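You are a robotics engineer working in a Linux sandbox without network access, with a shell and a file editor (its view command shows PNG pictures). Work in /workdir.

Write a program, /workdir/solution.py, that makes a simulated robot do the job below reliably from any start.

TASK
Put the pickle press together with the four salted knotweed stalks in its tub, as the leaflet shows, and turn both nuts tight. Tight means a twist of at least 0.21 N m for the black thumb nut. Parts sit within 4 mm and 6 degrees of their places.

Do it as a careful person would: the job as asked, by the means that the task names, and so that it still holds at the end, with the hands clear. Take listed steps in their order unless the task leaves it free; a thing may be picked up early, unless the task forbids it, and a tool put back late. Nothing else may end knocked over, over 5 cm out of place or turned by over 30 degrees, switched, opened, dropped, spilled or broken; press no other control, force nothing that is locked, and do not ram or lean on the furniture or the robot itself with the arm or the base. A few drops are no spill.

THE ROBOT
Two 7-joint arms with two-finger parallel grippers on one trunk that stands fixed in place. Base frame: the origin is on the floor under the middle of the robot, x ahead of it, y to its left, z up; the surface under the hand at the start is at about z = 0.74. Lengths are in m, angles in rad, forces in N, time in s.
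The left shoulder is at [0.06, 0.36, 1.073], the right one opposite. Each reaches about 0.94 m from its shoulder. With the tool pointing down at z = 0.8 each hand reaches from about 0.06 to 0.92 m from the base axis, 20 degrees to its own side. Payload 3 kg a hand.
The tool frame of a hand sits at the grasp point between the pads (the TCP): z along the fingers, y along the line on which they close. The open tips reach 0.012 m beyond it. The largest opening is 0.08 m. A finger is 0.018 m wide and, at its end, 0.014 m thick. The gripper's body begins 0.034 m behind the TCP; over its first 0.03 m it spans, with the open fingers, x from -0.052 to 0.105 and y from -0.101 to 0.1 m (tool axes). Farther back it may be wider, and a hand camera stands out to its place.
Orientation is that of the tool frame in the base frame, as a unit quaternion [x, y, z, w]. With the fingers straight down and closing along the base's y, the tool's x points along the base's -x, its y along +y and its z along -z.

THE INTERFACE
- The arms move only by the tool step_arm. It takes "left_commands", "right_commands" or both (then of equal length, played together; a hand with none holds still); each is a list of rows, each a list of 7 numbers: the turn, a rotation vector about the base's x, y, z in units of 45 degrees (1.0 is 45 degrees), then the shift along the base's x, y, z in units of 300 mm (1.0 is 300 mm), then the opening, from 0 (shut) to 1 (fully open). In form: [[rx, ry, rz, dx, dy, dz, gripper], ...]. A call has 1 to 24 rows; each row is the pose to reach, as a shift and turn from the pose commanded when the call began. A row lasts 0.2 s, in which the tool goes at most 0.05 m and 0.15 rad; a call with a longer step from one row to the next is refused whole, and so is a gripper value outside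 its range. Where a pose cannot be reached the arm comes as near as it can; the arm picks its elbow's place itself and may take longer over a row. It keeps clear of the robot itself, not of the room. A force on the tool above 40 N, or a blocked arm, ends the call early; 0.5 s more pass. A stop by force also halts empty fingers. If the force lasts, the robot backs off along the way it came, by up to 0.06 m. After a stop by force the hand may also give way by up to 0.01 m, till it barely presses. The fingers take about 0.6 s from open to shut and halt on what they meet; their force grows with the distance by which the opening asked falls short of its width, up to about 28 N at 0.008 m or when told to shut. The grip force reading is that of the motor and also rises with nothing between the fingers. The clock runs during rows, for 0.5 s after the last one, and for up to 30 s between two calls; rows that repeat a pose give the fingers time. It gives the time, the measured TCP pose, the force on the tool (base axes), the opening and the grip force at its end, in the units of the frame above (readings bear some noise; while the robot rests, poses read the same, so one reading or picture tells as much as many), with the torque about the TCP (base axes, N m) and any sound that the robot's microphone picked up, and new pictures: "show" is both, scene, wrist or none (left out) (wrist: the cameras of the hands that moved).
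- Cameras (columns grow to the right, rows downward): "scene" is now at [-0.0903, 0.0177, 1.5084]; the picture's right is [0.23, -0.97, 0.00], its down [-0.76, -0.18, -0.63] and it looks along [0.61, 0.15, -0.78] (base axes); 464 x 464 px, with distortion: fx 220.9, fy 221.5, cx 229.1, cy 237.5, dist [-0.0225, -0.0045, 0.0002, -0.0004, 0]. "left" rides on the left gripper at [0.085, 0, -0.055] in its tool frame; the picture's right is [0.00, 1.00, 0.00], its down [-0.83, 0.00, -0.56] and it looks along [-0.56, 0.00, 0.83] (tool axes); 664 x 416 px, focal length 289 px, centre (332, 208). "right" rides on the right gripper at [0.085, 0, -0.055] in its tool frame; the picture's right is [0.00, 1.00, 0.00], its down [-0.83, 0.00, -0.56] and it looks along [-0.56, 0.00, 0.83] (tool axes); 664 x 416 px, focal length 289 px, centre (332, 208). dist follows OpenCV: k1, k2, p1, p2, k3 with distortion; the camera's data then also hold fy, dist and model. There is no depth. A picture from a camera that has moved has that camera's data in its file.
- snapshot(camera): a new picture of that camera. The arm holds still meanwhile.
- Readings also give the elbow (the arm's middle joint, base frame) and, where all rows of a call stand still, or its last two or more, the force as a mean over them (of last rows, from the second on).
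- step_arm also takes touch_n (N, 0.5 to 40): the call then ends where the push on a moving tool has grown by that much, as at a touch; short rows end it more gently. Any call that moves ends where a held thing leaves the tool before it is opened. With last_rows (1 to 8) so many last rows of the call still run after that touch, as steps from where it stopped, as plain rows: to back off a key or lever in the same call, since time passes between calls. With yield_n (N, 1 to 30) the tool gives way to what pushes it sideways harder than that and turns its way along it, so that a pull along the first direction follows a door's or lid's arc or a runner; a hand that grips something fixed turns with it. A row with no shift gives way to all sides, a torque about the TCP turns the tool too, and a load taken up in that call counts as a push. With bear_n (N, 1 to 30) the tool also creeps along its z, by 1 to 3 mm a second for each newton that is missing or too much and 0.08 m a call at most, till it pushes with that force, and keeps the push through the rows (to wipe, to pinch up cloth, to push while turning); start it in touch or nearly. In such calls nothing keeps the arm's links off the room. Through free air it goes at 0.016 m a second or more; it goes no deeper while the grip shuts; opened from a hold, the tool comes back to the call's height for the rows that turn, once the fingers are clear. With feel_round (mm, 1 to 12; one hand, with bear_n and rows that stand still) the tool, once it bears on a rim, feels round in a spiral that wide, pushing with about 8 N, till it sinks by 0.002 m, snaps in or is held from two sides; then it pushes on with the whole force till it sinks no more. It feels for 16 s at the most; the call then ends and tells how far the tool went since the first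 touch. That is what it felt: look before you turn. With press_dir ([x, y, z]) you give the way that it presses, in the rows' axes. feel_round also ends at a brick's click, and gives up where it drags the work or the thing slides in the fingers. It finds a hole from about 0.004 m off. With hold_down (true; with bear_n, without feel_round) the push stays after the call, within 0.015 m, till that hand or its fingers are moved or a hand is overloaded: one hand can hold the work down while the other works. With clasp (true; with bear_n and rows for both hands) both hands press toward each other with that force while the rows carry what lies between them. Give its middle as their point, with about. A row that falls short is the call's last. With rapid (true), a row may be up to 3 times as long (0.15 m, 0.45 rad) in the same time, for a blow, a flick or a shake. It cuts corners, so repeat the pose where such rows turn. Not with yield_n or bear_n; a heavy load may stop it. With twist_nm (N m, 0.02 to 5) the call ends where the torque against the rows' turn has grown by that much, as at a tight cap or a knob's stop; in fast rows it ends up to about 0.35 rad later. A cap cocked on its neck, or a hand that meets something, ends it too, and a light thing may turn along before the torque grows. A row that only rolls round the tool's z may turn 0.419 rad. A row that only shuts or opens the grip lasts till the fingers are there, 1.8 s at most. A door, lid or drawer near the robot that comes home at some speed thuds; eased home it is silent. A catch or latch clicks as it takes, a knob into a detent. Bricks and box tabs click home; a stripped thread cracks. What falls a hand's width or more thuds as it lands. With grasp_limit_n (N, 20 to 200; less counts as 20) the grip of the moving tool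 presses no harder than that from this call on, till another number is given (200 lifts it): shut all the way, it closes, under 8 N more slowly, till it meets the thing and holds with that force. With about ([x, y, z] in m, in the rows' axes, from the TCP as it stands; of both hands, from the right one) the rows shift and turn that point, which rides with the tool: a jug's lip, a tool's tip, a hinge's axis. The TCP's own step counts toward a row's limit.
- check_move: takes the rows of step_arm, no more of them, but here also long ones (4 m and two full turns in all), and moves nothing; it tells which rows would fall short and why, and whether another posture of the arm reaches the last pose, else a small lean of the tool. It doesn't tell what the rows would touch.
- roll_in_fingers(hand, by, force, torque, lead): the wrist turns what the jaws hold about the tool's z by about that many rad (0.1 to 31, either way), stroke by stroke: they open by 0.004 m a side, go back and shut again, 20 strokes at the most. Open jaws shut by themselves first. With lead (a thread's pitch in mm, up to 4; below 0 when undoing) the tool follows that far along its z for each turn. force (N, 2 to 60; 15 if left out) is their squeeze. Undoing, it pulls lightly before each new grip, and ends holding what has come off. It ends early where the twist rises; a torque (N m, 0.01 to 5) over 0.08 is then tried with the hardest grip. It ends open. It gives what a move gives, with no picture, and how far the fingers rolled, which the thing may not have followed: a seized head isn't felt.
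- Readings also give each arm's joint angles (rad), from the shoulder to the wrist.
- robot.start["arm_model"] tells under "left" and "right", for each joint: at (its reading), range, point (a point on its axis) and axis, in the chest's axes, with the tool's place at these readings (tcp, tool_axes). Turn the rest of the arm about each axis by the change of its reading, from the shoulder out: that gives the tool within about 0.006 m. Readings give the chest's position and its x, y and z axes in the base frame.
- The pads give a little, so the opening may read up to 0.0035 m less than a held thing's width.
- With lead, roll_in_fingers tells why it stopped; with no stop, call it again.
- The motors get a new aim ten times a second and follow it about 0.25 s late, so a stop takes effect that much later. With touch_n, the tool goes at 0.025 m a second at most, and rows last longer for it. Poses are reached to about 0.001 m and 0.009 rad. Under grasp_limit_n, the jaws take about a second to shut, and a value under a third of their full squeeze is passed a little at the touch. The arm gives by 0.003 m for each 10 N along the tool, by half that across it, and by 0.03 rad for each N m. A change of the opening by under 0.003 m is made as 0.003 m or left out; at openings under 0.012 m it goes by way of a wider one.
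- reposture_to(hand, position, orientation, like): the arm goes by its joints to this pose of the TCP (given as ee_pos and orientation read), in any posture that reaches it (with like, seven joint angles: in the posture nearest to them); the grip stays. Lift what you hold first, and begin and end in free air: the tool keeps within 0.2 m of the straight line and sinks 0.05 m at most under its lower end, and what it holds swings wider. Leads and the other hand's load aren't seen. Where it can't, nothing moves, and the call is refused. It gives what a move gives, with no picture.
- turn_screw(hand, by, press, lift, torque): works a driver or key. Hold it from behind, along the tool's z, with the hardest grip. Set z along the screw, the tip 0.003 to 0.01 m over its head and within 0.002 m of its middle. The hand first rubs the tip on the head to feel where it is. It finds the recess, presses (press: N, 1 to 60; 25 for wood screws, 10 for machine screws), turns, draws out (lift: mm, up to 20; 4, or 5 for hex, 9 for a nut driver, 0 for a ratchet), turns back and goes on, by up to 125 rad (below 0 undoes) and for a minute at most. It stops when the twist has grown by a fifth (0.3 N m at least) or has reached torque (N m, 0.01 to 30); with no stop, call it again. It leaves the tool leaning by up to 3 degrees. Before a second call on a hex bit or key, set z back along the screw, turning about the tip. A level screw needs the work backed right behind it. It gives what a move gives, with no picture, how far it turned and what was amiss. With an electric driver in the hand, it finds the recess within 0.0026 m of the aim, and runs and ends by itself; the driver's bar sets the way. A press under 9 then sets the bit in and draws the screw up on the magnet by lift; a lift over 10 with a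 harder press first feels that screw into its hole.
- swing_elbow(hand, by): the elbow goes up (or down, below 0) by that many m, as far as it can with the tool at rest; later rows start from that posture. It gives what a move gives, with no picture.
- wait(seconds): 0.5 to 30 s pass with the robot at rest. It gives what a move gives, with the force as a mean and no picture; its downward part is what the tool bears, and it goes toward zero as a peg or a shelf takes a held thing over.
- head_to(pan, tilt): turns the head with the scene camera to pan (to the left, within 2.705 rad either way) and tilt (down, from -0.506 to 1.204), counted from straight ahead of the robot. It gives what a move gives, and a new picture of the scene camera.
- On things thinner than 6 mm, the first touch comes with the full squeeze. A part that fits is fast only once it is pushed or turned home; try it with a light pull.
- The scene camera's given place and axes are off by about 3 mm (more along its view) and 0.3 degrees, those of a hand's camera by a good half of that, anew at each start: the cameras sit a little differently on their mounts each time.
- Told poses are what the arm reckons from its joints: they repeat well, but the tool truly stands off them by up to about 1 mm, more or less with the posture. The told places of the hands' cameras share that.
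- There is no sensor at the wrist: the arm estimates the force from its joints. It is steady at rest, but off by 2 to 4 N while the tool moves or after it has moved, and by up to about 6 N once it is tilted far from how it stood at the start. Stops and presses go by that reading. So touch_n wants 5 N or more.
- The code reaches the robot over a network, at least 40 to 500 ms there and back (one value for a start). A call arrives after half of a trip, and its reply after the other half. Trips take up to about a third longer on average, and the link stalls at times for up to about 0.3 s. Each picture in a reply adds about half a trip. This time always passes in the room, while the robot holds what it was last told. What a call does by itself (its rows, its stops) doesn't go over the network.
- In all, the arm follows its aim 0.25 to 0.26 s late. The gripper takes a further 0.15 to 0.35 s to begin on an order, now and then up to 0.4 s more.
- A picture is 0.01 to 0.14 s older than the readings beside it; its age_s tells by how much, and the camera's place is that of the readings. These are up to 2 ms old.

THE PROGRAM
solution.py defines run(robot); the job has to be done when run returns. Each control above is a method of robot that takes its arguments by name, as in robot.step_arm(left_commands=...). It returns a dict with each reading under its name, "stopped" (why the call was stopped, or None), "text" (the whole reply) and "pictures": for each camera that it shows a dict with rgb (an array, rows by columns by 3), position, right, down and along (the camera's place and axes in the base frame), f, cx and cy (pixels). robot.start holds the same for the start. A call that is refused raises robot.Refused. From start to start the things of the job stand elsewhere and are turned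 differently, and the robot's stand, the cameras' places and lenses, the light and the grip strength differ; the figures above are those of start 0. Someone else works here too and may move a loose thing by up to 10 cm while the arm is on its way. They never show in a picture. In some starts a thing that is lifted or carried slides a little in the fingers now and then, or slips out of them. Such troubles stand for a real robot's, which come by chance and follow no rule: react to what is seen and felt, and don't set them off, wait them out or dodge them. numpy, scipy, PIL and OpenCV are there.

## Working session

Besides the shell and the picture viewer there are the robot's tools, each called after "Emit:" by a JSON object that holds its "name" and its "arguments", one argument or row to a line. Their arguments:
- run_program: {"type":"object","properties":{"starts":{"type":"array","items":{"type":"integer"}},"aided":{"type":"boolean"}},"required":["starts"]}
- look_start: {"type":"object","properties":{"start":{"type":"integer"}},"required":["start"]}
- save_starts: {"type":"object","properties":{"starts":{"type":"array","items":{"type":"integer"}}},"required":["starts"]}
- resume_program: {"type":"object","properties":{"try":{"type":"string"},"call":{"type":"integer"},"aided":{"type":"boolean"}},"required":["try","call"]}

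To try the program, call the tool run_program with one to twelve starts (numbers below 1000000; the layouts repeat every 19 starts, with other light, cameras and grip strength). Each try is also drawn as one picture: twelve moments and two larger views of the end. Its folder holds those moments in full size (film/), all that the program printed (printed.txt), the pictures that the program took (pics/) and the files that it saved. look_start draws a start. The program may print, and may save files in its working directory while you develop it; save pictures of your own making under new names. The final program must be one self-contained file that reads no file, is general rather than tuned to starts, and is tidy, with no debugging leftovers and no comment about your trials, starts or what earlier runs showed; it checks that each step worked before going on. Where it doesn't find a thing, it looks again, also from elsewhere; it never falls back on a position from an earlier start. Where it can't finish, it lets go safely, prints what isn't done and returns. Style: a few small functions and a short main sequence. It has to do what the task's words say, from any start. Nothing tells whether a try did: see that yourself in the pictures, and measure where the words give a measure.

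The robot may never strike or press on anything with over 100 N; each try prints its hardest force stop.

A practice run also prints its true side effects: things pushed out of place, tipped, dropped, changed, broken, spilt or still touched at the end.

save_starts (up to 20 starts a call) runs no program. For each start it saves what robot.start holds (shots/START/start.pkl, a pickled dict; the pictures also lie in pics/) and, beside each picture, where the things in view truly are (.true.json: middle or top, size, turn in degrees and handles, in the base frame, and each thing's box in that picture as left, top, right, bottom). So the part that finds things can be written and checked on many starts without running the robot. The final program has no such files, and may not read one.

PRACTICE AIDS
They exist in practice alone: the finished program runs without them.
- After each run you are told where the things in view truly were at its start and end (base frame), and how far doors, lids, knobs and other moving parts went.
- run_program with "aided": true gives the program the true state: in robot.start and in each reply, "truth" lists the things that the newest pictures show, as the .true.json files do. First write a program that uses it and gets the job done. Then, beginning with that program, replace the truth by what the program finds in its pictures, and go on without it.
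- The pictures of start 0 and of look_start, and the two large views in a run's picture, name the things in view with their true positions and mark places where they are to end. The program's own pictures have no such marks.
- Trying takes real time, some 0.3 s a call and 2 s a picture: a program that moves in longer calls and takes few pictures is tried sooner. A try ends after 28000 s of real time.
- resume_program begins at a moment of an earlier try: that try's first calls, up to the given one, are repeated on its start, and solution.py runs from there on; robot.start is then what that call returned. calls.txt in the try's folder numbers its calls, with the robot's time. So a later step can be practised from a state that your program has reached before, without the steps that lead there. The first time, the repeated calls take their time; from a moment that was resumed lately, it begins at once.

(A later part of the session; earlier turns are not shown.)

```bash
cd /workdir && cat src/f_job.py
```

```text
# ---------------------------------------------------------------- taking and placing

HOVER, STEEPEST = 65 * MM, 55 * DEG


@dataclass(eq=False)
class Plan:
    cost: float
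    arm: Arm
    grip: Grip
    thing: Thing
    start: np.ndarray                  # the thing's pose, turned to suit the grip
    goal: np.ndarray


def plans(bench, part, things, spots=None):
    """Ways to take one of these things to a free seat, or else to one of the spots: the best first."""
    goals, steepest, fall = (bench.free_seats(part), 30 * DEG, part.fall) if spots is None else (spots, 80 * DEG, 0)
    options = []
    for arm, grip in itertools.product(bench.arms, part.grips):
        starts = {thing: arm.ranked([thing.pose @ t for t in part.alike], grip, STEEPEST) for thing in things}
        ends = any(starts.values()) and arm.ranked([goal @ t for goal in goals for t in part.alike], grip, steepest)
        cost = grip.cost + 0.5 * arm.parked
        options += [(cost + starts[t][0][0] + ends[0][0], cost, arm, grip, t, starts[t], ends)
                    for t in things if starts[t] and ends]

    def complete(_, cost, arm, grip, thing, starts, ends):
        others = bench.obstacles(arm, thing)
        taking, start = cheapest(starts, lambda p: crowding(p @ grip.pose, grip.opening, others))
        if taking < np.inf:
            putting, goal = cheapest(ends, lambda p: release(p @ grip.pose, grip.opening, others, fall)[1])
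            if putting < np.inf:
                return Plan(cost + taking + putting, arm, grip, thing, start, goal)

    completed = filter(None, itertools.starmap(complete, sorted(options, key=lambda option: option[0])))
    while batch := list(itertools.islice(completed, 6)):
        yield from sorted(batch, key=lambda plan: plan.cost)


def choose(bench, part, things, spots=None):
    """The best plan that its arm can carry out, with the other arm out of the way."""
    for plan in plans(bench, part, things, spots):
        bench.withdraw(but=plan.arm)
        take, put = plan.start @ plan.grip.pose, plan.goal @ plan.grip.pose
        over = [raised(p, TABLE + 0.19 - p[2, 3]) for p in (take, put)]
        if plan.arm.reaches(over[0], backed(take, HOVER), take, *over, put):
            return plan
    return None


def clear_spots(bench, model):
    """For each way to put a part down, the best first: its poses on the table or a board, well away from other things."""
    boards = [t for t in bench.loose if t.model in (BOARD, TRAY)]
    ground = union(TABLETOP, *(t.solids.first() for t in boards))
    pegs, others = (union(*(t.solids for t in bench.things() if t not in skip)) for skip in ([], boards))
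    skin = model.solids.skin(0.3 * model.size)
    for rest in (model.stances[0][0], *PARTS[model].rests):
        found = []
        for k, (x, y) in enumerate(itertools.product(np.arange(-0.05, 0.2, 0.025), np.arange(-0.4, 0.41, 0.025))):
            pose = shift(*bench.base.pose[:2, 3] + (x, y)) @ turn(137.5 * DEG * k * Z) @ rest
            under = heights(apply(pose, skin * (1 + 6 * MM / model.size)), ground)
            pose = raised(pose, under.max())
            if np.ptp(under) < MM and pegs.distance(apply(raised(pose, 8 * MM), skin)).min() > 7 * MM:
                found.append((0.1 * np.hypot(x, y) - min(others.distance(apply(pose, skin)).min(), 0.07), pose))
        yield [pose for _, pose in sorted(found, key=lambda spot: spot[0])[:50]]


def pick(bench, plan):
    """Look at the part from close by, take it and lift it, unless the look shows no room for the fingers."""
    arm, grip, thing = plan.arm, plan.grip, plan.thing
    name = thing.model.name
    arm.opening = grip.opening
    bench.travel(arm, backed(plan.start @ grip.pose, HOVER))
    spreads = [thing.spread + spread_of((wide, wide, 0.5), (0.5, 0.5, turned)) for wide, turned in ((3, 3), (10, 10))]
    seen = refit(thing.model, plan.start, spreads, [arm.look()], bench.covers(thing))
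    if seen.match < 0.5:
        raise Trouble(f"the {name} is not where it was")
    thing.pose = seen.pose
    tool = thing.pose @ grip.pose
    if clearance([tool, backed(tool, 25 * MM)], grip.opening, bench.obstacles(arm)) < 0:
        return False
    arm.shunned.append(tool)
    arm.settle(backed(tool, 25 * MM))
    if arm.feel(tool) > 3.5 * MM:
        raise Trouble(f"the fingers met something on their way to the {name}")
    before = inv(arm.pose) @ thing.pose
    arm.jaws(0)
    if not 0.5 * grip.width < arm.width < grip.width + 5 * MM:
        arm.jaws(grip.opening)
        raise Trouble(f"the fingers missed the {name}")
    pose = inv(grip.pose)
    pose[[0, 2], 3] = before[[0, 2], 3]
    arm.held = Held(PARTS[thing.model], pose, arm.width, grip.opening)
    arm.shunned.pop()
    bench.loose.remove(thing)
    arm.feel(raised(arm.pose, 20 * MM))
    return True


def check_hold(arm, view):
    """See how the part truly sits in the fingers: as it was taken, or slid."""
    pose = view.tool @ arm.held.pose
    spreads = [spread_of(shifts, turns, view.tool, pose[:3, 3] - view.tool[:3, 3])
               for shifts, turns in (((1.1, 0.3, 1.0), (0.7, 1.2, 0.7)), ((3, 0.5, 8), (1.5, 6, 2)))]
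    arm.held.pose = inv(view.tool) @ refit(arm.held.part.model, pose, spreads, [view], []).pose


def aim(bench, arm, seat):
    """The tool's pose for letting the held part go at this seat, and how far above the seat that is."""
    tool = bench.base.pose @ seat @ inv(arm.held.pose)
    lift, cost = release(tool, arm.held.opening, bench.obstacles(arm), arm.held.part.fall)
    if cost == np.inf:
        raise Trouble(f"the {arm.held.part.model.name} has slid too far in the fingers")
    return raised(tool, lift), lift


def line_up(bench, arm, seat):
    """Bring the held part over its seat, looking twice on the way down; tells whether the press was there."""
    depth, aside = arm.held.part.depth, arm.held.part.aside
    sides = [aim(bench, arm, seat)[0] @ shift(y=y, z=-30 * MM) for y in both(aside)]
    costs = [arm.strain(side, arm.yaw(side)) + crowding(side, arm.held.opening, bench.obstacles(arm)) for side in sides]
    for move, height in ((bench.travel, max(depth, ROD_TOP * MM - seat[2, 3]) + 25 * MM), (Arm.go, depth + 10 * MM)):
        tool, lift = aim(bench, arm, seat)
        move(arm, raised(tool, max(height - lift, 10 * MM)) @ shift(y=both(aside)[np.argmin(costs)]))
        view = arm.look()
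        check_hold(arm, view)
        if not check_base(bench, arm, view):
            return False
    return True


def lead_in(arm, tool):
    """Lead a flat part into its rim: one corner first and up against both walls, then level and down.
    As that has pushed the rim aside, the part pushes it back before it is set in the middle."""
    part = arm.held.part
    corner = part.model.solids.half[0] * (1, 1, 0)
    play, inward, floor = np.r_[part.rim, 0] * MM - corner, -(X + Y) * MM, -part.depth / MM
    tilt, level = turn(4 * MM * (Y / corner[0] - X / corner[1])), np.eye(4)

    def station(aside, height, lean):
        lifted = shift(*(corner + aside + (part.depth + height * MM) * Z)) @ lean @ shift(*-corner)
        return tool @ arm.held.pose @ lifted @ inv(arm.held.pose)

    arm.settle(station(4 * inward, 4, tilt))
    if arm.feel(station(4 * inward, -5.5, tilt)) > 2.5 * MM:
        return False
    arm.go(station(play - 1.2 * inward, -5.5, tilt))
    arm.feel(station(play - 1.2 * inward, -5.5, level))
    arm.feel(station(-1.2 * inward, -6, level))
    if arm.feel(station(-1.2 * inward, floor - 1.5, level)) > 4.5 * MM:
        return False
    floor += (arm.pose - station(0, floor, level))[2, 3] / MM
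    for aside, height in ((-play, 1.5), (0, 1.5), (0, -0.5)):
        arm.feel(station(aside, floor + height, level))
    return True


def find_way_in(arm, tool):
    """Try spots ever farther round the one where the held part has landed on a rod, till it sinks."""
    landed = moved(tool, arm.pose[:3, 3] - tool[:3, 3])
    for count in range(2, 13):
        spot = moved(landed, 0.52 * MM * np.sqrt(count) * turn(137.5 * DEG * count * Z)[:3, 0])
        arm.go(raised(spot, 2 * MM))
        arm.feel(raised(spot, -4 * MM))
        if arm.pose[2, 3] < landed[2, 3] - 2 * MM:
            return True
    return False


def lower(arm, tool, lift):
    """Lower the held part straight, with a search wherever it catches."""
    arm.settle(raised(tool, max(arm.held.part.depth - lift, 0) + 4 * MM))
    for _ in range(5):
        arm.feel(tool if lift else raised(tool, -1.5 * MM))
        if arm.pose[2, 3] - tool[2, 3] < 3 * MM:
            return True
        if not find_way_in(arm, tool):
            break
        tool = moved(tool, (arm.pose - tool)[:3, 3] * (1, 1, 0))
    return False


def insert(bench, arm, seat):
    """Bring the held part down to its seat, or lift it out again; tells whether it got there."""
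    tool, lift = aim(bench, arm, seat)
    if lead_in(arm, tool) if arm.held.part.rim else lower(arm, tool, lift):
        return True
    arm.feel(raised(arm.pose, tool[2, 3] + max(arm.held.part.depth - lift, 0) + 10 * MM - arm.pose[2, 3]))
    return False


def let_go(arm):
    opening, arm.held = arm.held.opening, None
    arm.jaws(opening)
    arm.feel(backed(arm.pose, 15 * MM))
    arm.go(backed(arm.pose, HOVER - 15 * MM))


def place(bench, arm, seat):
    """Put the held part in this place on the press, let go and see that it sits."""
    model = arm.held.part.model
    for _ in range(5):
        if not line_up(bench, arm, seat):
            survey(bench)
        elif insert(bench, arm, seat):
            break
    else:
        raise Trouble(f"the {model.name} does not go into its place")
    let_go(arm)
    view = arm.look()
    bench.seated.append(Thing(model, bench.base.pose @ seat))
    check_base(bench, arm, view)
    placed = bench.seated.pop()
    if not check_seat(bench, placed, [view]):
        if model is not NUT:
            bench.seated.append(placed)
        raise Trouble(f"the {model.name} does not seem to sit in its place")


def set_down(bench, arm, goal):
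    """Put the held part down on a clear spot."""
    bench.travel(arm, raised(goal @ inv(arm.held.pose), 20 * MM))
    check_hold(arm, arm.look())
    tool = goal @ inv(arm.held.pose)
    arm.go(raised(tool, 10 * MM))
    arm.feel(raised(tool, -2 * MM))
    bench.loose.append(Thing(arm.held.part.model, goal, spread_of((2, 2, 0.6), (0.5, 0.5, 3))))
    let_go(arm)


def unload(bench, arm):
    """Put down what this hand holds."""
    part, grip, solids = arm.held.part, Grip(inv(arm.held.pose), arm.held.width, arm.held.opening, 0), bench.obstacles(arm)
    for spots in clear_spots(bench, part.model):
        goals = arm.ranked([spot @ t for spot in spots for t in part.alike], grip, 80 * DEG)
        cost, goal = cheapest(goals, lambda p: crowding(raised(p, 3 * MM) @ grip.pose, grip.opening, solids))
        if cost < np.inf:
            return set_down(bench, arm, goal)
    raise Trouble(f"there is no room to put the {part.model.name} down")


def move_aside(bench, thing):
    """Take a part to a clear spot, upright if that can be done; tells whether there was a way."""
    for spots in clear_spots(bench, thing.model):
        if plan := choose(bench, PARTS[thing.model], [thing], spots):
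            if pick(bench, plan):
                set_down(bench, plan.arm, plan.goal)
            return True
    return False


def shut_in(bench):
    """The loose parts that could not be taken once the press has grown beside them."""
    later, found = copy(bench), []
    for part in STEPS:
        for thing in bench.lying(part.model):
            later.loose = [t for t in later.loose if t.model is not part.model] + [thing]
            takes = ((arm, grip, start) for grip in part.grips for arm in bench.arms
                     for _, start in arm.ranked([thing.pose @ t for t in part.alike], grip, 35 * DEG)[:10])
            if all(crowding(start @ grip.pose, grip.opening, later.obstacles(arm, thing)) > 2 for arm, grip, start in takes):
                found.append(thing)
            later.loose.remove(thing)
        later.seated = later.seated + [Thing(part.model, seat) for seat in bench.free_seats(part)]
    return found


def fit_one(bench, part):
    """Put one more part of this kind in its place; first move it, or its neighbour, aside if need be."""
    for _ in range(5):
        wanted = bench.lying(part.model)
        if plan := choose(bench, part, wanted):
            if pick(bench, plan):
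                return place(bench, plan.arm, inv(bench.base.pose) @ plan.goal)
            continue
        near = [t for t in bench.loose if not t.model.large and any(0 < gap(t.pose, w.pose) < 0.12 for w in wanted)]
        if not any(move_aside(bench, thing) for thing in wanted + near):
            break
        survey(bench)
    raise Trouble(f"no {part.model.name} can be taken")


# ---------------------------------------------------------------- tightening

FLATS = PARTS[NUT].grips[0]
NUT_DOWN, STROKE = 97.25 * MM, 240 * DEG
TWIST = 0.42                           # N m: the 0.21 that is asked for, and a margin for the reading's scatter


def wind_up(arm, nut):
    """The tool's pose on the nut's flats from which a whole stroke can be turned."""
    tool = nut.pose @ FLATS.pose
    spin = arm.easy_yaw(tool) + STROKE / 2 - arm.yaw(tool)
    return moved(tool, turned=(spin - wrap(spin, 60 * DEG)) * Z)


def over_bar(bench, pose):
    return (inv(bench.base.pose) @ pose)[2, 3] - NUT_DOWN


def check_nut(bench, arm, nut):
    """See how the nut is turned on its rod; tells how high it is seen over the bar."""
    view = arm.look()
    if not check_base(bench, arm, view):
        raise Trouble("the press is not where it was")
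    seen = refit(NUT, nut.pose, [spread_of((0.4, 0.4, 2), (0.5, 0.5, 5))], [view], bench.covers(nut))
    if seen.match < 0.4:
        raise Trouble("a nut is not to be seen on its rod")
    nut.pose = shift(*nut.pose[:3, 3]) @ turn(heading(seen.pose) * Z)
    return over_bar(bench, seen.pose)


def reach_nut(bench, nut):
    """Bring open fingers down round the nut; tells which arm. A cramped one would swing its elbow wide."""
    arm = min(bench.arms, key=lambda arm: abs(np.linalg.norm(arm.stretch(nut.pose @ FLATS.pose)) - 0.43))
    bench.withdraw(but=arm)
    arm.opening = FLATS.opening
    bench.travel(arm, backed(wind_up(arm, nut), HOVER))
    check_nut(bench, arm, nut)
    arm.settle(backed(wind_up(arm, nut), 25 * MM))
    if arm.feel(wind_up(arm, nut)) > 3 * MM:
        raise Trouble("the fingers met something on their way to a nut")
    return arm


def draw_up(arm, last_yaw, idle):
    """Turn the nut in small steps, bearing on it so that the press stays put; tells whether it got tight."""
    width, twists, tight = arm.width, [], False
    arm.play([arm.pose] * 6, bear_n=12)
    while not tight and not arm.readings["stopped"] and arm.yaw(arm.pose) > last_yaw and len(twists) < 100:
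        slack = len(twists) > 2 and max(twists[-2:]) < 0.2
        twists.append(arm.twist((6 if slack else 2) * DEG, bear_n=min(14 + 2 * len(twists), 17)) - idle)
        pried_open = arm.width > width + 1.5 * MM
        tight = sum(twists[-4:]) / 4 > (0.7 * TWIST if pried_open else TWIST)
    arm.play([arm.pose] * 5, bear_n=1)
    return tight


def stroke(bench, arm, nut, idle):
    """Turn the nut on by one stroke, briskly till it nears the bar; tells whether it got tight."""
    if arm.roll(arm.yaw(wind_up(arm, nut)) - arm.yaw(arm.pose)):
        raise Trouble("the hand cannot turn round a nut")
    arm.settle(wind_up(arm, nut), 1.3 * MM)
    arm.jaws(0)
    if abs(arm.width - FLATS.width - 2 * MM) > 4 * MM:
        raise Trouble("the fingers missed a nut")
    start = arm.yaw(arm.pose)
    brisk = np.clip(2 * np.pi * over_bar(bench, nut.pose) / PITCH - 90 * DEG, 0, STROKE)
    near = arm.roll(-brisk, twist_nm=0.3) or brisk < STROKE
    tight = near and draw_up(arm, start - STROKE, idle)
    nut.pose = screwed(nut.pose, arm.yaw(arm.pose) - start)
    arm.jaws(FLATS.opening)
    return tight


def tighten(bench, nut):
    """Screw a nut down till it is tight, and see that it has come down on the bar."""
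    arm = reach_nut(bench, nut)
    idle = np.mean([arm.twist(2 * DEG) for _ in range(6)])
    if not any(stroke(bench, arm, nut, idle) for _ in range(16)):
        raise Trouble("a nut turns without getting tight")
    arm.go(backed(arm.pose, 45 * MM))
    if check_nut(bench, arm, nut) > 2.5 * MM:
        raise Trouble("a nut is stuck above the bar")


def tighten_both(bench):
    """Tighten the nuts by turns, as each may ease the other, till one is found to be still tight."""
    for count, nut in enumerate(3 * [thing for thing in bench.seated if thing.model is NUT]):
        before = over_bar(bench, nut.pose)
        tighten(bench, nut)
        if count > 1 and before - over_bar(bench, nut.pose) < PITCH * 13 / 360:
            return


# ---------------------------------------------------------------- the job

ATTEMPTS = 14


def stand_clear(bench):
    """Take the hands up out of the work, and put down what they hold."""
    for arm in bench.arms:
        if not arm.held and not arm.opening:
            arm.jaws(min(arm.width + 10 * MM, OPEN))
        if arm.pose[2, 3] < TABLE + 0.17:
            arm.feel(raised(arm.pose, 30 * MM))
    for arm in bench.arms:
        if arm.held:
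            unload(bench, arm)


def assemble(bench):
    """Take stock, and carry on with the leaflet's steps from wherever the work stands."""
    stand_clear(bench)
    survey(bench)
    for thing in shut_in(bench):
        move_aside(bench, thing)
    for part in STEPS:
        while bench.free_seats(part):
            fit_one(bench, part)
    tighten_both(bench)


def undone(bench):
    missing = [part.model.name for part in STEPS if not bench.base or bench.free_seats(part)]
    return ", ".join([f"fitting the {name}" for name in missing] + ["tightening the nuts"])


def run(robot):
    bench = Bench(robot)
    for _ in range(ATTEMPTS):
        try:
            assemble(bench)
            print("The press is put together and both nuts are tight.")
            break
        except (Trouble, robot.Refused) as trouble:
            print(f"Taking stock again: {trouble}.")
    else:
        print(f"Not done: {undone(bench)}.")
        with suppress(Trouble, robot.Refused):
            stand_clear(bench)
    with suppress(Trouble, robot.Refused):
        bench.withdraw()
```

```bash
cd /workdir && cat dev/build.py dev/hook.py dev/drop.py dev/surv.py dev/drops.py dev/t_drop.py dev/t_first.py dev/ed.py dev/lg.sh dev/final.py; ls runs | tail -30
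```

```text
import glob,sys
def source(upto='z'): return ''.join(open(f).read() for f in sorted(glob.glob('/workdir/src/*.py')) if f.split('/')[-1][0]<=upto)
if __name__=='__main__':
    s=source(); print(len(s.split('\n')),'lines')
    if 'final' not in sys.argv: s+=open('/workdir/dev/hook.py').read()
    for f in sys.argv[1:]:
        if f.endswith('.py'): s+=open(f).read()
    compile(s,'s','exec'); open('/workdir/solution.py','w').write(s)


# ---- DEV HOOKS
import pickle, traceback, time as _time
class _S: n=0; k=-1; t=0; truth=None; pic=None; recs=[]; log=None; rd={}; old=[]; hook=None; el=dict(left=.55,right=.47)
def _log(*a):
    if _S.log is None: _S.log=open('log.txt','w',buffering=1)
    print(f'[{_S.n} {_S.t:.0f}s]',*a,file=_S.log)
class _Proxy:
    def __init__(s,r): s._r=r; s.start=r.start; s.Refused=r.Refused
    def __getattr__(s,k):
        def f(**kw):
            _S.n+=1; r=_S.hook(s._r,kw) if _S.hook and k=='step_arm' else getattr(s._r,k)(**kw); _S.t=r.get('t',_S.t)
            if r.get('truth'):
                _S.truth=r['truth']
                if k=='snapshot': _S.old=(_S.old+[r['truth']])[-4:]
            if k=='snapshot': _S.k+=1; _S.pic=f"{_S.n:03d}_{kw['camera']}"
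            if k=='check_move' and 'fall short' in r['text']: _log('  check:',r['text'][:230])
            if k=='step_arm':
                h='left' if 'left_commands' in kw else 'right'
                for hh in('left','right'):
                    y=abs(r[hh+'_elbow'][1])
                    if y>_S.el[hh]+0.015: _S.el[hh]=y; _log('  elbow',hh,r[hh+'_elbow'],'tool',r[hh+'_ee_pos'])
                ex={a:b for a,b in r.items() if not a.startswith(('left','right','chest','head','pic','stopped')) and a not in('t','text','stopped','truth')}
                if r['stopped'] or any('allow' not in e and 'so far' not in e for e in ex): _log('  step',{a:b for a,b in kw.items() if 'commands' not in a},(r['stopped'] or '')[:90],{a:b for a,b in ex.items() if 'allow' not in a and 'so far' not in a} or '','T',r[h+'_wrist_torque'][2],'F',r[h+'_wrist_force'],'w',r[h+'_gripper_width'],'q7',r[h+'_joint angles'][6],'z',r[h+'_ee_pos'][2])
            return r
        return f
_NAME={'press base':'base','pickle tub':'tub','drain grid':'grid','pressing plate':'plate','salted knotweed stalk':'stalk','press bar':'bar','bamboo sleeve':'sleeve','black thumb nut':'nut'}
_CZ=dict(base=58,plate=17.6,bar=7.9,grid=9.5,tub=22.5,stalk=0,sleeve=0,nut=8.5)
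def _err(model,pose):
    T=[t for t in _S.truth or [] if _NAME.get(t['name'])==model.name]
    if not T: return ''
    c=apply(pose,_CZ[model.name]*MM*Z); t=min(T,key=lambda t:np.linalg.norm(c-t['centre']))
    return f"err{((c-t['centre'])*1e3).round(1)} yaw{t['yaw']:.0f}"
def _d(a,b): return f"d{((b[:3,3]-a[:3,3])*1e3).round(1)} r{(rotvec(a,b)/DEG).round(1)}"
def _wrap(name,after=None,before=None,owner=None):
    f=getattr(owner,name) if owner else globals()[name]
    def g(*a,**k):
        s=before(*a,**k) if before else None
        r=f(*a,**k)
        if after: after(r,s,*a,**k)
        return r
    if owner: setattr(owner,name,g)
    else: globals()[name]=g
np.set_printoptions(suppress=True,linewidth=200)
def _refit_after(r,s,model,pose,spreads,views,others,*a):
    view=views[0]
    if len(views)>1: return _log(f' recheck {model.name} m'+'/'.join(f'{m:.2f}' for m in _S.ms),_d(pose,r.pose),_err(model,r.pose))
    _S.recs.append(dict(n=_S.n,k=_S.k,pic=_S.pic,model=model.name,pose=pose,spreads=spreads,others=[(o.pose,o.half,o.round) for o in others],mount=inv(view.tool)@view.pose,width=_S.width,out=r.pose,match=r.match,truth=_S.truth))
    _log(f" refit {model.name if model in COUNTS or model is BASE else 'press'}{'' if others else ' held'} m"+'/'.join(f'{m:.2f}' for m in _S.ms),_d(pose,r.pose),_err(model,r.pose))
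_S.ms=[]
_wrap('best_fit',lambda r,s,*a:_S.ms.append(r.match))
_wrap('refit',_refit_after,lambda *a:_S.ms.clear())
_wrap('look',before=lambda arm:setattr(_S,'width',arm.width),owner=Arm)
_wrap('pick',lambda r,s,b,p:_log(' picked',r,p.arm.width),lambda b,p:_log(f"PICK {p.thing.model.name} {p.arm.side} at {p.start[:3,3].round(3)} g{[i for q in STEPS for i,g in enumerate(q.grips) if g is p.grip]} cost {p.cost:.1f} lean {angle((p.start@p.grip.pose)[:3,2],-Z)/DEG:.0f},{angle((p.goal@p.grip.pose)[:3,2],-Z)/DEG:.0f}"))
_wrap('insert',lambda r,s,b,arm,seat:_log(' insert',r,_d(b.base.pose@seat,arm.pose@arm.held.pose)))
_wrap('find_way_in',lambda r,s,arm,tool:_log(' wayin',r,'calls',_S.n-s[0],'from',s[1],'to',_d(tool,arm.pose)),lambda arm,tool:(_S.n,_d(tool,arm.pose)))
_wrap('identify',lambda r,s,b,p:_log('identify',r,' '.join(f'{t.model.name[:3]}{t.match:.2f}' for t in b.loose),'seated',len(b.seated),'|',' '.join(t.model.name+_err(t.model,t.pose) for t in b.things() if t.model.name in _CZ and _err(t.model,t.pose) and np.abs(eval(','.join(_err(t.model,t.pose).split(']')[0][4:].split()))).max()>3)))
_wrap('set_down',before=lambda b,arm,goal,*a:_log('SET DOWN',goal[:3,3].round(3)))
_wrap('tighten',before=lambda b,n:_log('TIGHTEN'))
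_wrap('check_nut',lambda r,s,b,arm,nut:_log(f' nut height {r*1e3:.2f} count {over_bar(b,nut.pose)*1e3:.2f}'))
_S.tw=[]
_wrap('twist',lambda r,s,arm,by,**k:_S.tw.append((by/DEG,r)),owner=Arm)
_wrap('draw_up',lambda r,s,arm,last,idle:_log(f' draw_up {r} idle {idle:.2f} turned {(s-arm.yaw(arm.pose))/DEG:.0f}',' '.join(f'{t-idle:.2f}'+"'"*(b>3) for b,t in _S.tw[-14:]),'w',arm.width,'Fz',arm.readings[arm.side+'_wrist_force'][2]),lambda arm,*a:(_S.tw.clear(),arm.yaw(arm.pose))[1])
_wrap('propped',lambda r,s,t,*a:r is t or _log(f' propped {t.model.name} {t.match:.2f}->{r.match:.2f}',_d(t.pose,r.pose),_err(t.model,t.pose),_err(t.model,r.pose)))
_wrap('lead_in',lambda r,s,arm,tool:_log(' lead_in',r,_d(tool,arm.pose)))
_wrap('__init__',before=lambda s,m:_log('TROUBLE',m),owner=Trouble)
_run=run
def run(robot):
    try: _run(_Proxy(robot))
    except Exception: _log(traceback.format_exc()); print('CRASH',traceback.format_exc()[-300:])
    finally: _log('END'); pickle.dump(_S.recs,open('recs.pkl','wb'))
_wrap('fallen',lambda r,s,m,*a:_log(' fallen',m.name,r and f'{r.match:.2f} {r.pose[:3,3].round(3)} tilt {angle(r.pose[:3,2],Z)/DEG:.0f} '+_err(m,r.pose)))


# ---- DROP INJECTION
import random as _random
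class _D: rows=None; side=None; p=0.4; name=None; last=[]; rng=None; only=None
def _picked(r,s,b,p):
    if r and _D.rng.random()<_D.p and (not _D.only or p.thing.model.name in _D.only): _D.rows,_D.side,_D.name,_D.open=_D.rng.randrange(1,15),p.arm.side,p.thing.model.name,min(1,(p.arm.width+0.008)/0.08)
_wrap('pick',_picked)
_wrap('check_hold',before=lambda *a:setattr(_D,'rows',None))
def _step(robot,kw):
    key=f'{_D.side}_commands'
    if _D.rows is not None and key in kw:
        rows=kw[key]
        if _D.rows>=len(rows): _D.rows-=len(rows)
        else:
            rows=rows[:_D.rows+3]
            for row in rows[_D.rows:]: row[6]=_D.open
            _D.rows=None; robot.step_arm(**{key:rows}); _S.n+=1
            r=robot.step_arm(**{key:[[0]*7]}); _log('DROP',_D.name,r[_D.side+'_ee_pos']); return r
    return robot.step_arm(**kw)
_S.hook=_step
def _ident(r,s,b,p):
    if _D.name:
        T={tuple(t['centre']):t for L in _S.old for t in L if _NAME.get(t['name'])==_D.name}
        ok=[t for t in b.things() if t.model.name==_D.name]
        _log('  TRUTH',_D.name,[(t['centre'],t['tilt'],t['foot_top_z']) for t in T.values()][:4],'found',[t.pose[:3,3].round(3).tolist() for t in ok if t in b.loose])
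        if r: _D.name=None
_wrap('identify',_ident)
def _trouble(s,m):
    _D.last=(_D.last+[m])[-3:]
    if len(_D.last)==3 and len(set(_D.last))==1 and 'slipped' not in m: raise RuntimeError('stuck: '+m)
_wrap('__init__',before=_trouble,owner=Trouble)
tighten_both=lambda bench:None
ATTEMPTS=30
_run2=run
def run(robot):
    _D.rng=_random.Random(int(abs(sum(robot.start['right_ee_pos']))*1e4)+int(robot.start['pictures']['left']['rgb'].sum()))
    _run2(robot)
# replay a survey from recorded pictures: sv(run, call) -> bench, views
exec(open('dev/replay.py').read())
np.set_printoptions(suppress=True,linewidth=200)
def snaps(run):
    L=[l.split() for l in open(f'runs/{run}/calls.txt')]; sn=[int(l[0]) for l in L if l[-1]=='snapshot']
    fs=[f.split('/')[-1][:-4] for f in sorted(glob.glob(f'runs/{run}/pics/*.png'),key=lambda f:int(f.split('/')[-1].split('_')[0])) if '/000_' not in f]
    return list(zip(sn,fs))
def sv(run,call,n=4):
    S=snaps(run); first=[f for c,f in S[:4]]; now=[f for c,f in S if c<=call][-n:]
    mounts={s:calibrate([_pic(run,f) for f in first if s in f]) for s in('left','right')}
    return [View(_pic(run,f),OPEN,mounts[f.split('_')[1]]) for f in now]
class FakeRobot: start={'chest position':[0,0,1.073],'left_ee_pos':[.41,.6,1.05],'right_ee_pos':[.41,-.42,1.05],'left_orientation':[0,1,0,0],'right_orientation':[0,1,0,0]}
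def bench_of(views):
    b=Bench(FakeRobot)
    for m in (LEAFLET,BOARD,TRAY): find_fixture(b,views,m)
    find_base(b,views); return b
# survey views after each drop, with truth
exec(open('dev/surv.py').read())
import re,time,ast
def cases():
    out=[]
    for run in sorted(glob.glob('runs/025_*'))+sorted(glob.glob('runs/02[6-9]_*'))+sorted(glob.glob('runs/03*_*')):
        L=open(run+'/log.txt').read().split('\n'); seen=set()
        for i,l in enumerate(L):
            m=re.match(r'\[(\d+) \d+s\]   TRUTH (\w+) (\[.*\]) found',l)
            if m and (m[2],m[3]) not in seen:
                idl=[x for x in L[i-2:i+2] if 'identify' in x]
                seen.add((m[2],m[3])); out.append((run[5:],int(m[1]),m[2],ast.literal_eval(m[3]),int(re.search(r'seated (\d+)',idl[0])[1]) if idl else 0))
    return out
def setup(run,call,name,seated,n=4):
    V=sv(run,call,n); b=Bench(FakeRobot)
    for m in FIXTURES: find_fixture(b,V,m)
    find_base(b,V)
    if not b.base: return V,b
    k=0
    for part in STEPS:
        if part.model.name==name: break
        for s in b.free_seats(part): b.seated.append(Thing(part.model,s))
    find_base(b,V)
    return V,b
def centre(t): return apply(t.pose,CZ[t.model.name]*MM*Z)
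def tilt(t): return angle(t.pose[:3,2],Z)/DEG
exec(open('dev/drops.py').read())
import sys
_p=propped
def propped(t,V,T):
    t0=time.time(); r=_p(t,V,T)
    if t.match<0.78: print(f'   prop {t.model.name} {t.match:.2f}->{r.match:.2f} {apart(t.pose,r.pose)*1e3:.0f}mm {time.time()-t0:.1f}s',end='')
    return r
for run,call,name,T,seated in cases()[int(sys.argv[1])::2]:
    S=snaps(run); k=[i for i,(c,f) in enumerate(S) if c<=call][-1]
    n=4
    while n<8 and k-n>=0 and S[k-n+1][0]-S[k-n][0]<=4 and S[k-n][0]-S[k-n-1][0]<=4 and S[k-n][1].split('_')[1]!=S[k-n-1][1].split('_')[1]: n+=2
    V,b=setup(run,call,name,0,4); M=MOD[name]; t0=time.time()
    for s in b.free_seats(PARTS[M]):
        if any(np.linalg.norm(apply(s,CZ[name]*MM*Z)-t[0])<0.005 for t in T): b.seated.append(Thing(M,s))
    print(run[-6:],call,name,end=':'); find_parts(b,V,True)
    F=[t for t in b.loose if t.model is M]
    print(f' {time.time()-t0:.0f}s',[(round(min(np.linalg.norm(centre(t)-x[0]) for x in T)*1e3),round(t.match,2)) for t in F],[m.name for m in COUNTS if b.missing(m)],flush=True)
exec(open('dev/drops.py').read())
import sys
_p=propped
def propped(t,V,T):
    r=_p(t,V,T)
    if t.match<0.78: print(f' {t.model.name[:3]}{t.match:.2f}'+(f'->{r.match:.2f} {_dd(t.pose,r.pose)}' if r is not t else ''),end='')
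    return r
def _dd(a,b): return f"d{((b[:3,3]-a[:3,3])*1e3).round(1)} r{(rotvec(a,b)/DEG).round(1)}"
for run in sorted(r[5:] for r in glob.glob('runs/0*_*') if r[5:8] in('019','021','024','025'))[int(sys.argv[1])::2]:
    V=sv(run,snaps(run)[3][0],4); b=bench_of(V); print(run,end=':'); find_parts(b,V,False); print('',[m.name for m in COUNTS if b.missing(m)],flush=True)
def edit(p,*pairs):
    p='/workdir/src/'+p; s=open(p).read()
    for a,b in pairs:
        assert s.count(a)==1,(p,s.count(a),a[:60]); s=s.replace(a,b)
    open(p,'w').write(s)
def swap(p,start,end,new):
    p='/workdir/src/'+p; s=open(p).read(); a=s.index(start); b=s.index(end,a) if end else len(s); open(p,'w').write(s[:a]+new+s[b:])
#!/bin/bash
# lg.sh rundir [pattern] [width]
grep -E "${2:-.}" $1/log.txt | cut -c1-${3:-170}
import sys,pickle,glob,numpy as np
sys.path[:0]=['dev']
from data import NAME
np.set_printoptions(suppress=True,linewidth=220)
def offsets(truth):
    B=[t for t in truth if NAME.get(t['name'])=='base']
    if not B: return None
    b=B[0]; a=np.radians(b['yaw']); R=np.array([[np.cos(a),np.sin(a)],[-np.sin(a),np.cos(a)]]); out={}
    for t in truth:
        n=NAME.get(t['name'])
        if n in('tub','grid','plate','stalk','sleeve','bar','nut'):
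            p=R@(np.array(t['centre'][:2])-b['centre'][:2])*1e3
            xs={'stalk':(-39,-13,13,39),'sleeve':(-83,83),'nut':(-83,83)}.get(n,(0,))
            x=min(xs,key=lambda x:abs(x-p[0])); d=p-(x,0)
            if np.hypot(*d)<15: out[(n,x)]=d
    return out
if __name__=='__main__':
  for d in sys.argv[1:]:
    R=pickle.load(open(d+'/recs.pkl','rb')); acc={}
    for r in R[-9:]:
        for k,v in (offsets(r['truth'] or []) or {}).items(): acc.setdefault(k,[]).append(v)
    o={k:np.mean(v,0) for k,v in acc.items()}
    f=lambda k:'%4.1f,%4.1f'%tuple(o[k]) if k in o else '    -    '
    print(d[-11:],'tub',f(('tub',0)),'grid',f(('grid',0)),'plate',f(('plate',0)),'stalks',' | '.join(f(('stalk',x)) for x in (-39,-13,13,39)),' max %.1f'%max(np.hypot(*v) for v in o.values()))
021_start35
021_start36
021_start37
021_start38
021_start39
022_start32
023_start29
024_start29
024_start32
024_start37
024_start38
024_start40
024_start41
025_start0
025_start1
025_start2
025_start3
025_start4
025_start5
025_start6
025_start7
026_start10
026_start11
026_start12
026_start13
026_start14
026_start15
026_start8
026_start9
027_start13
```

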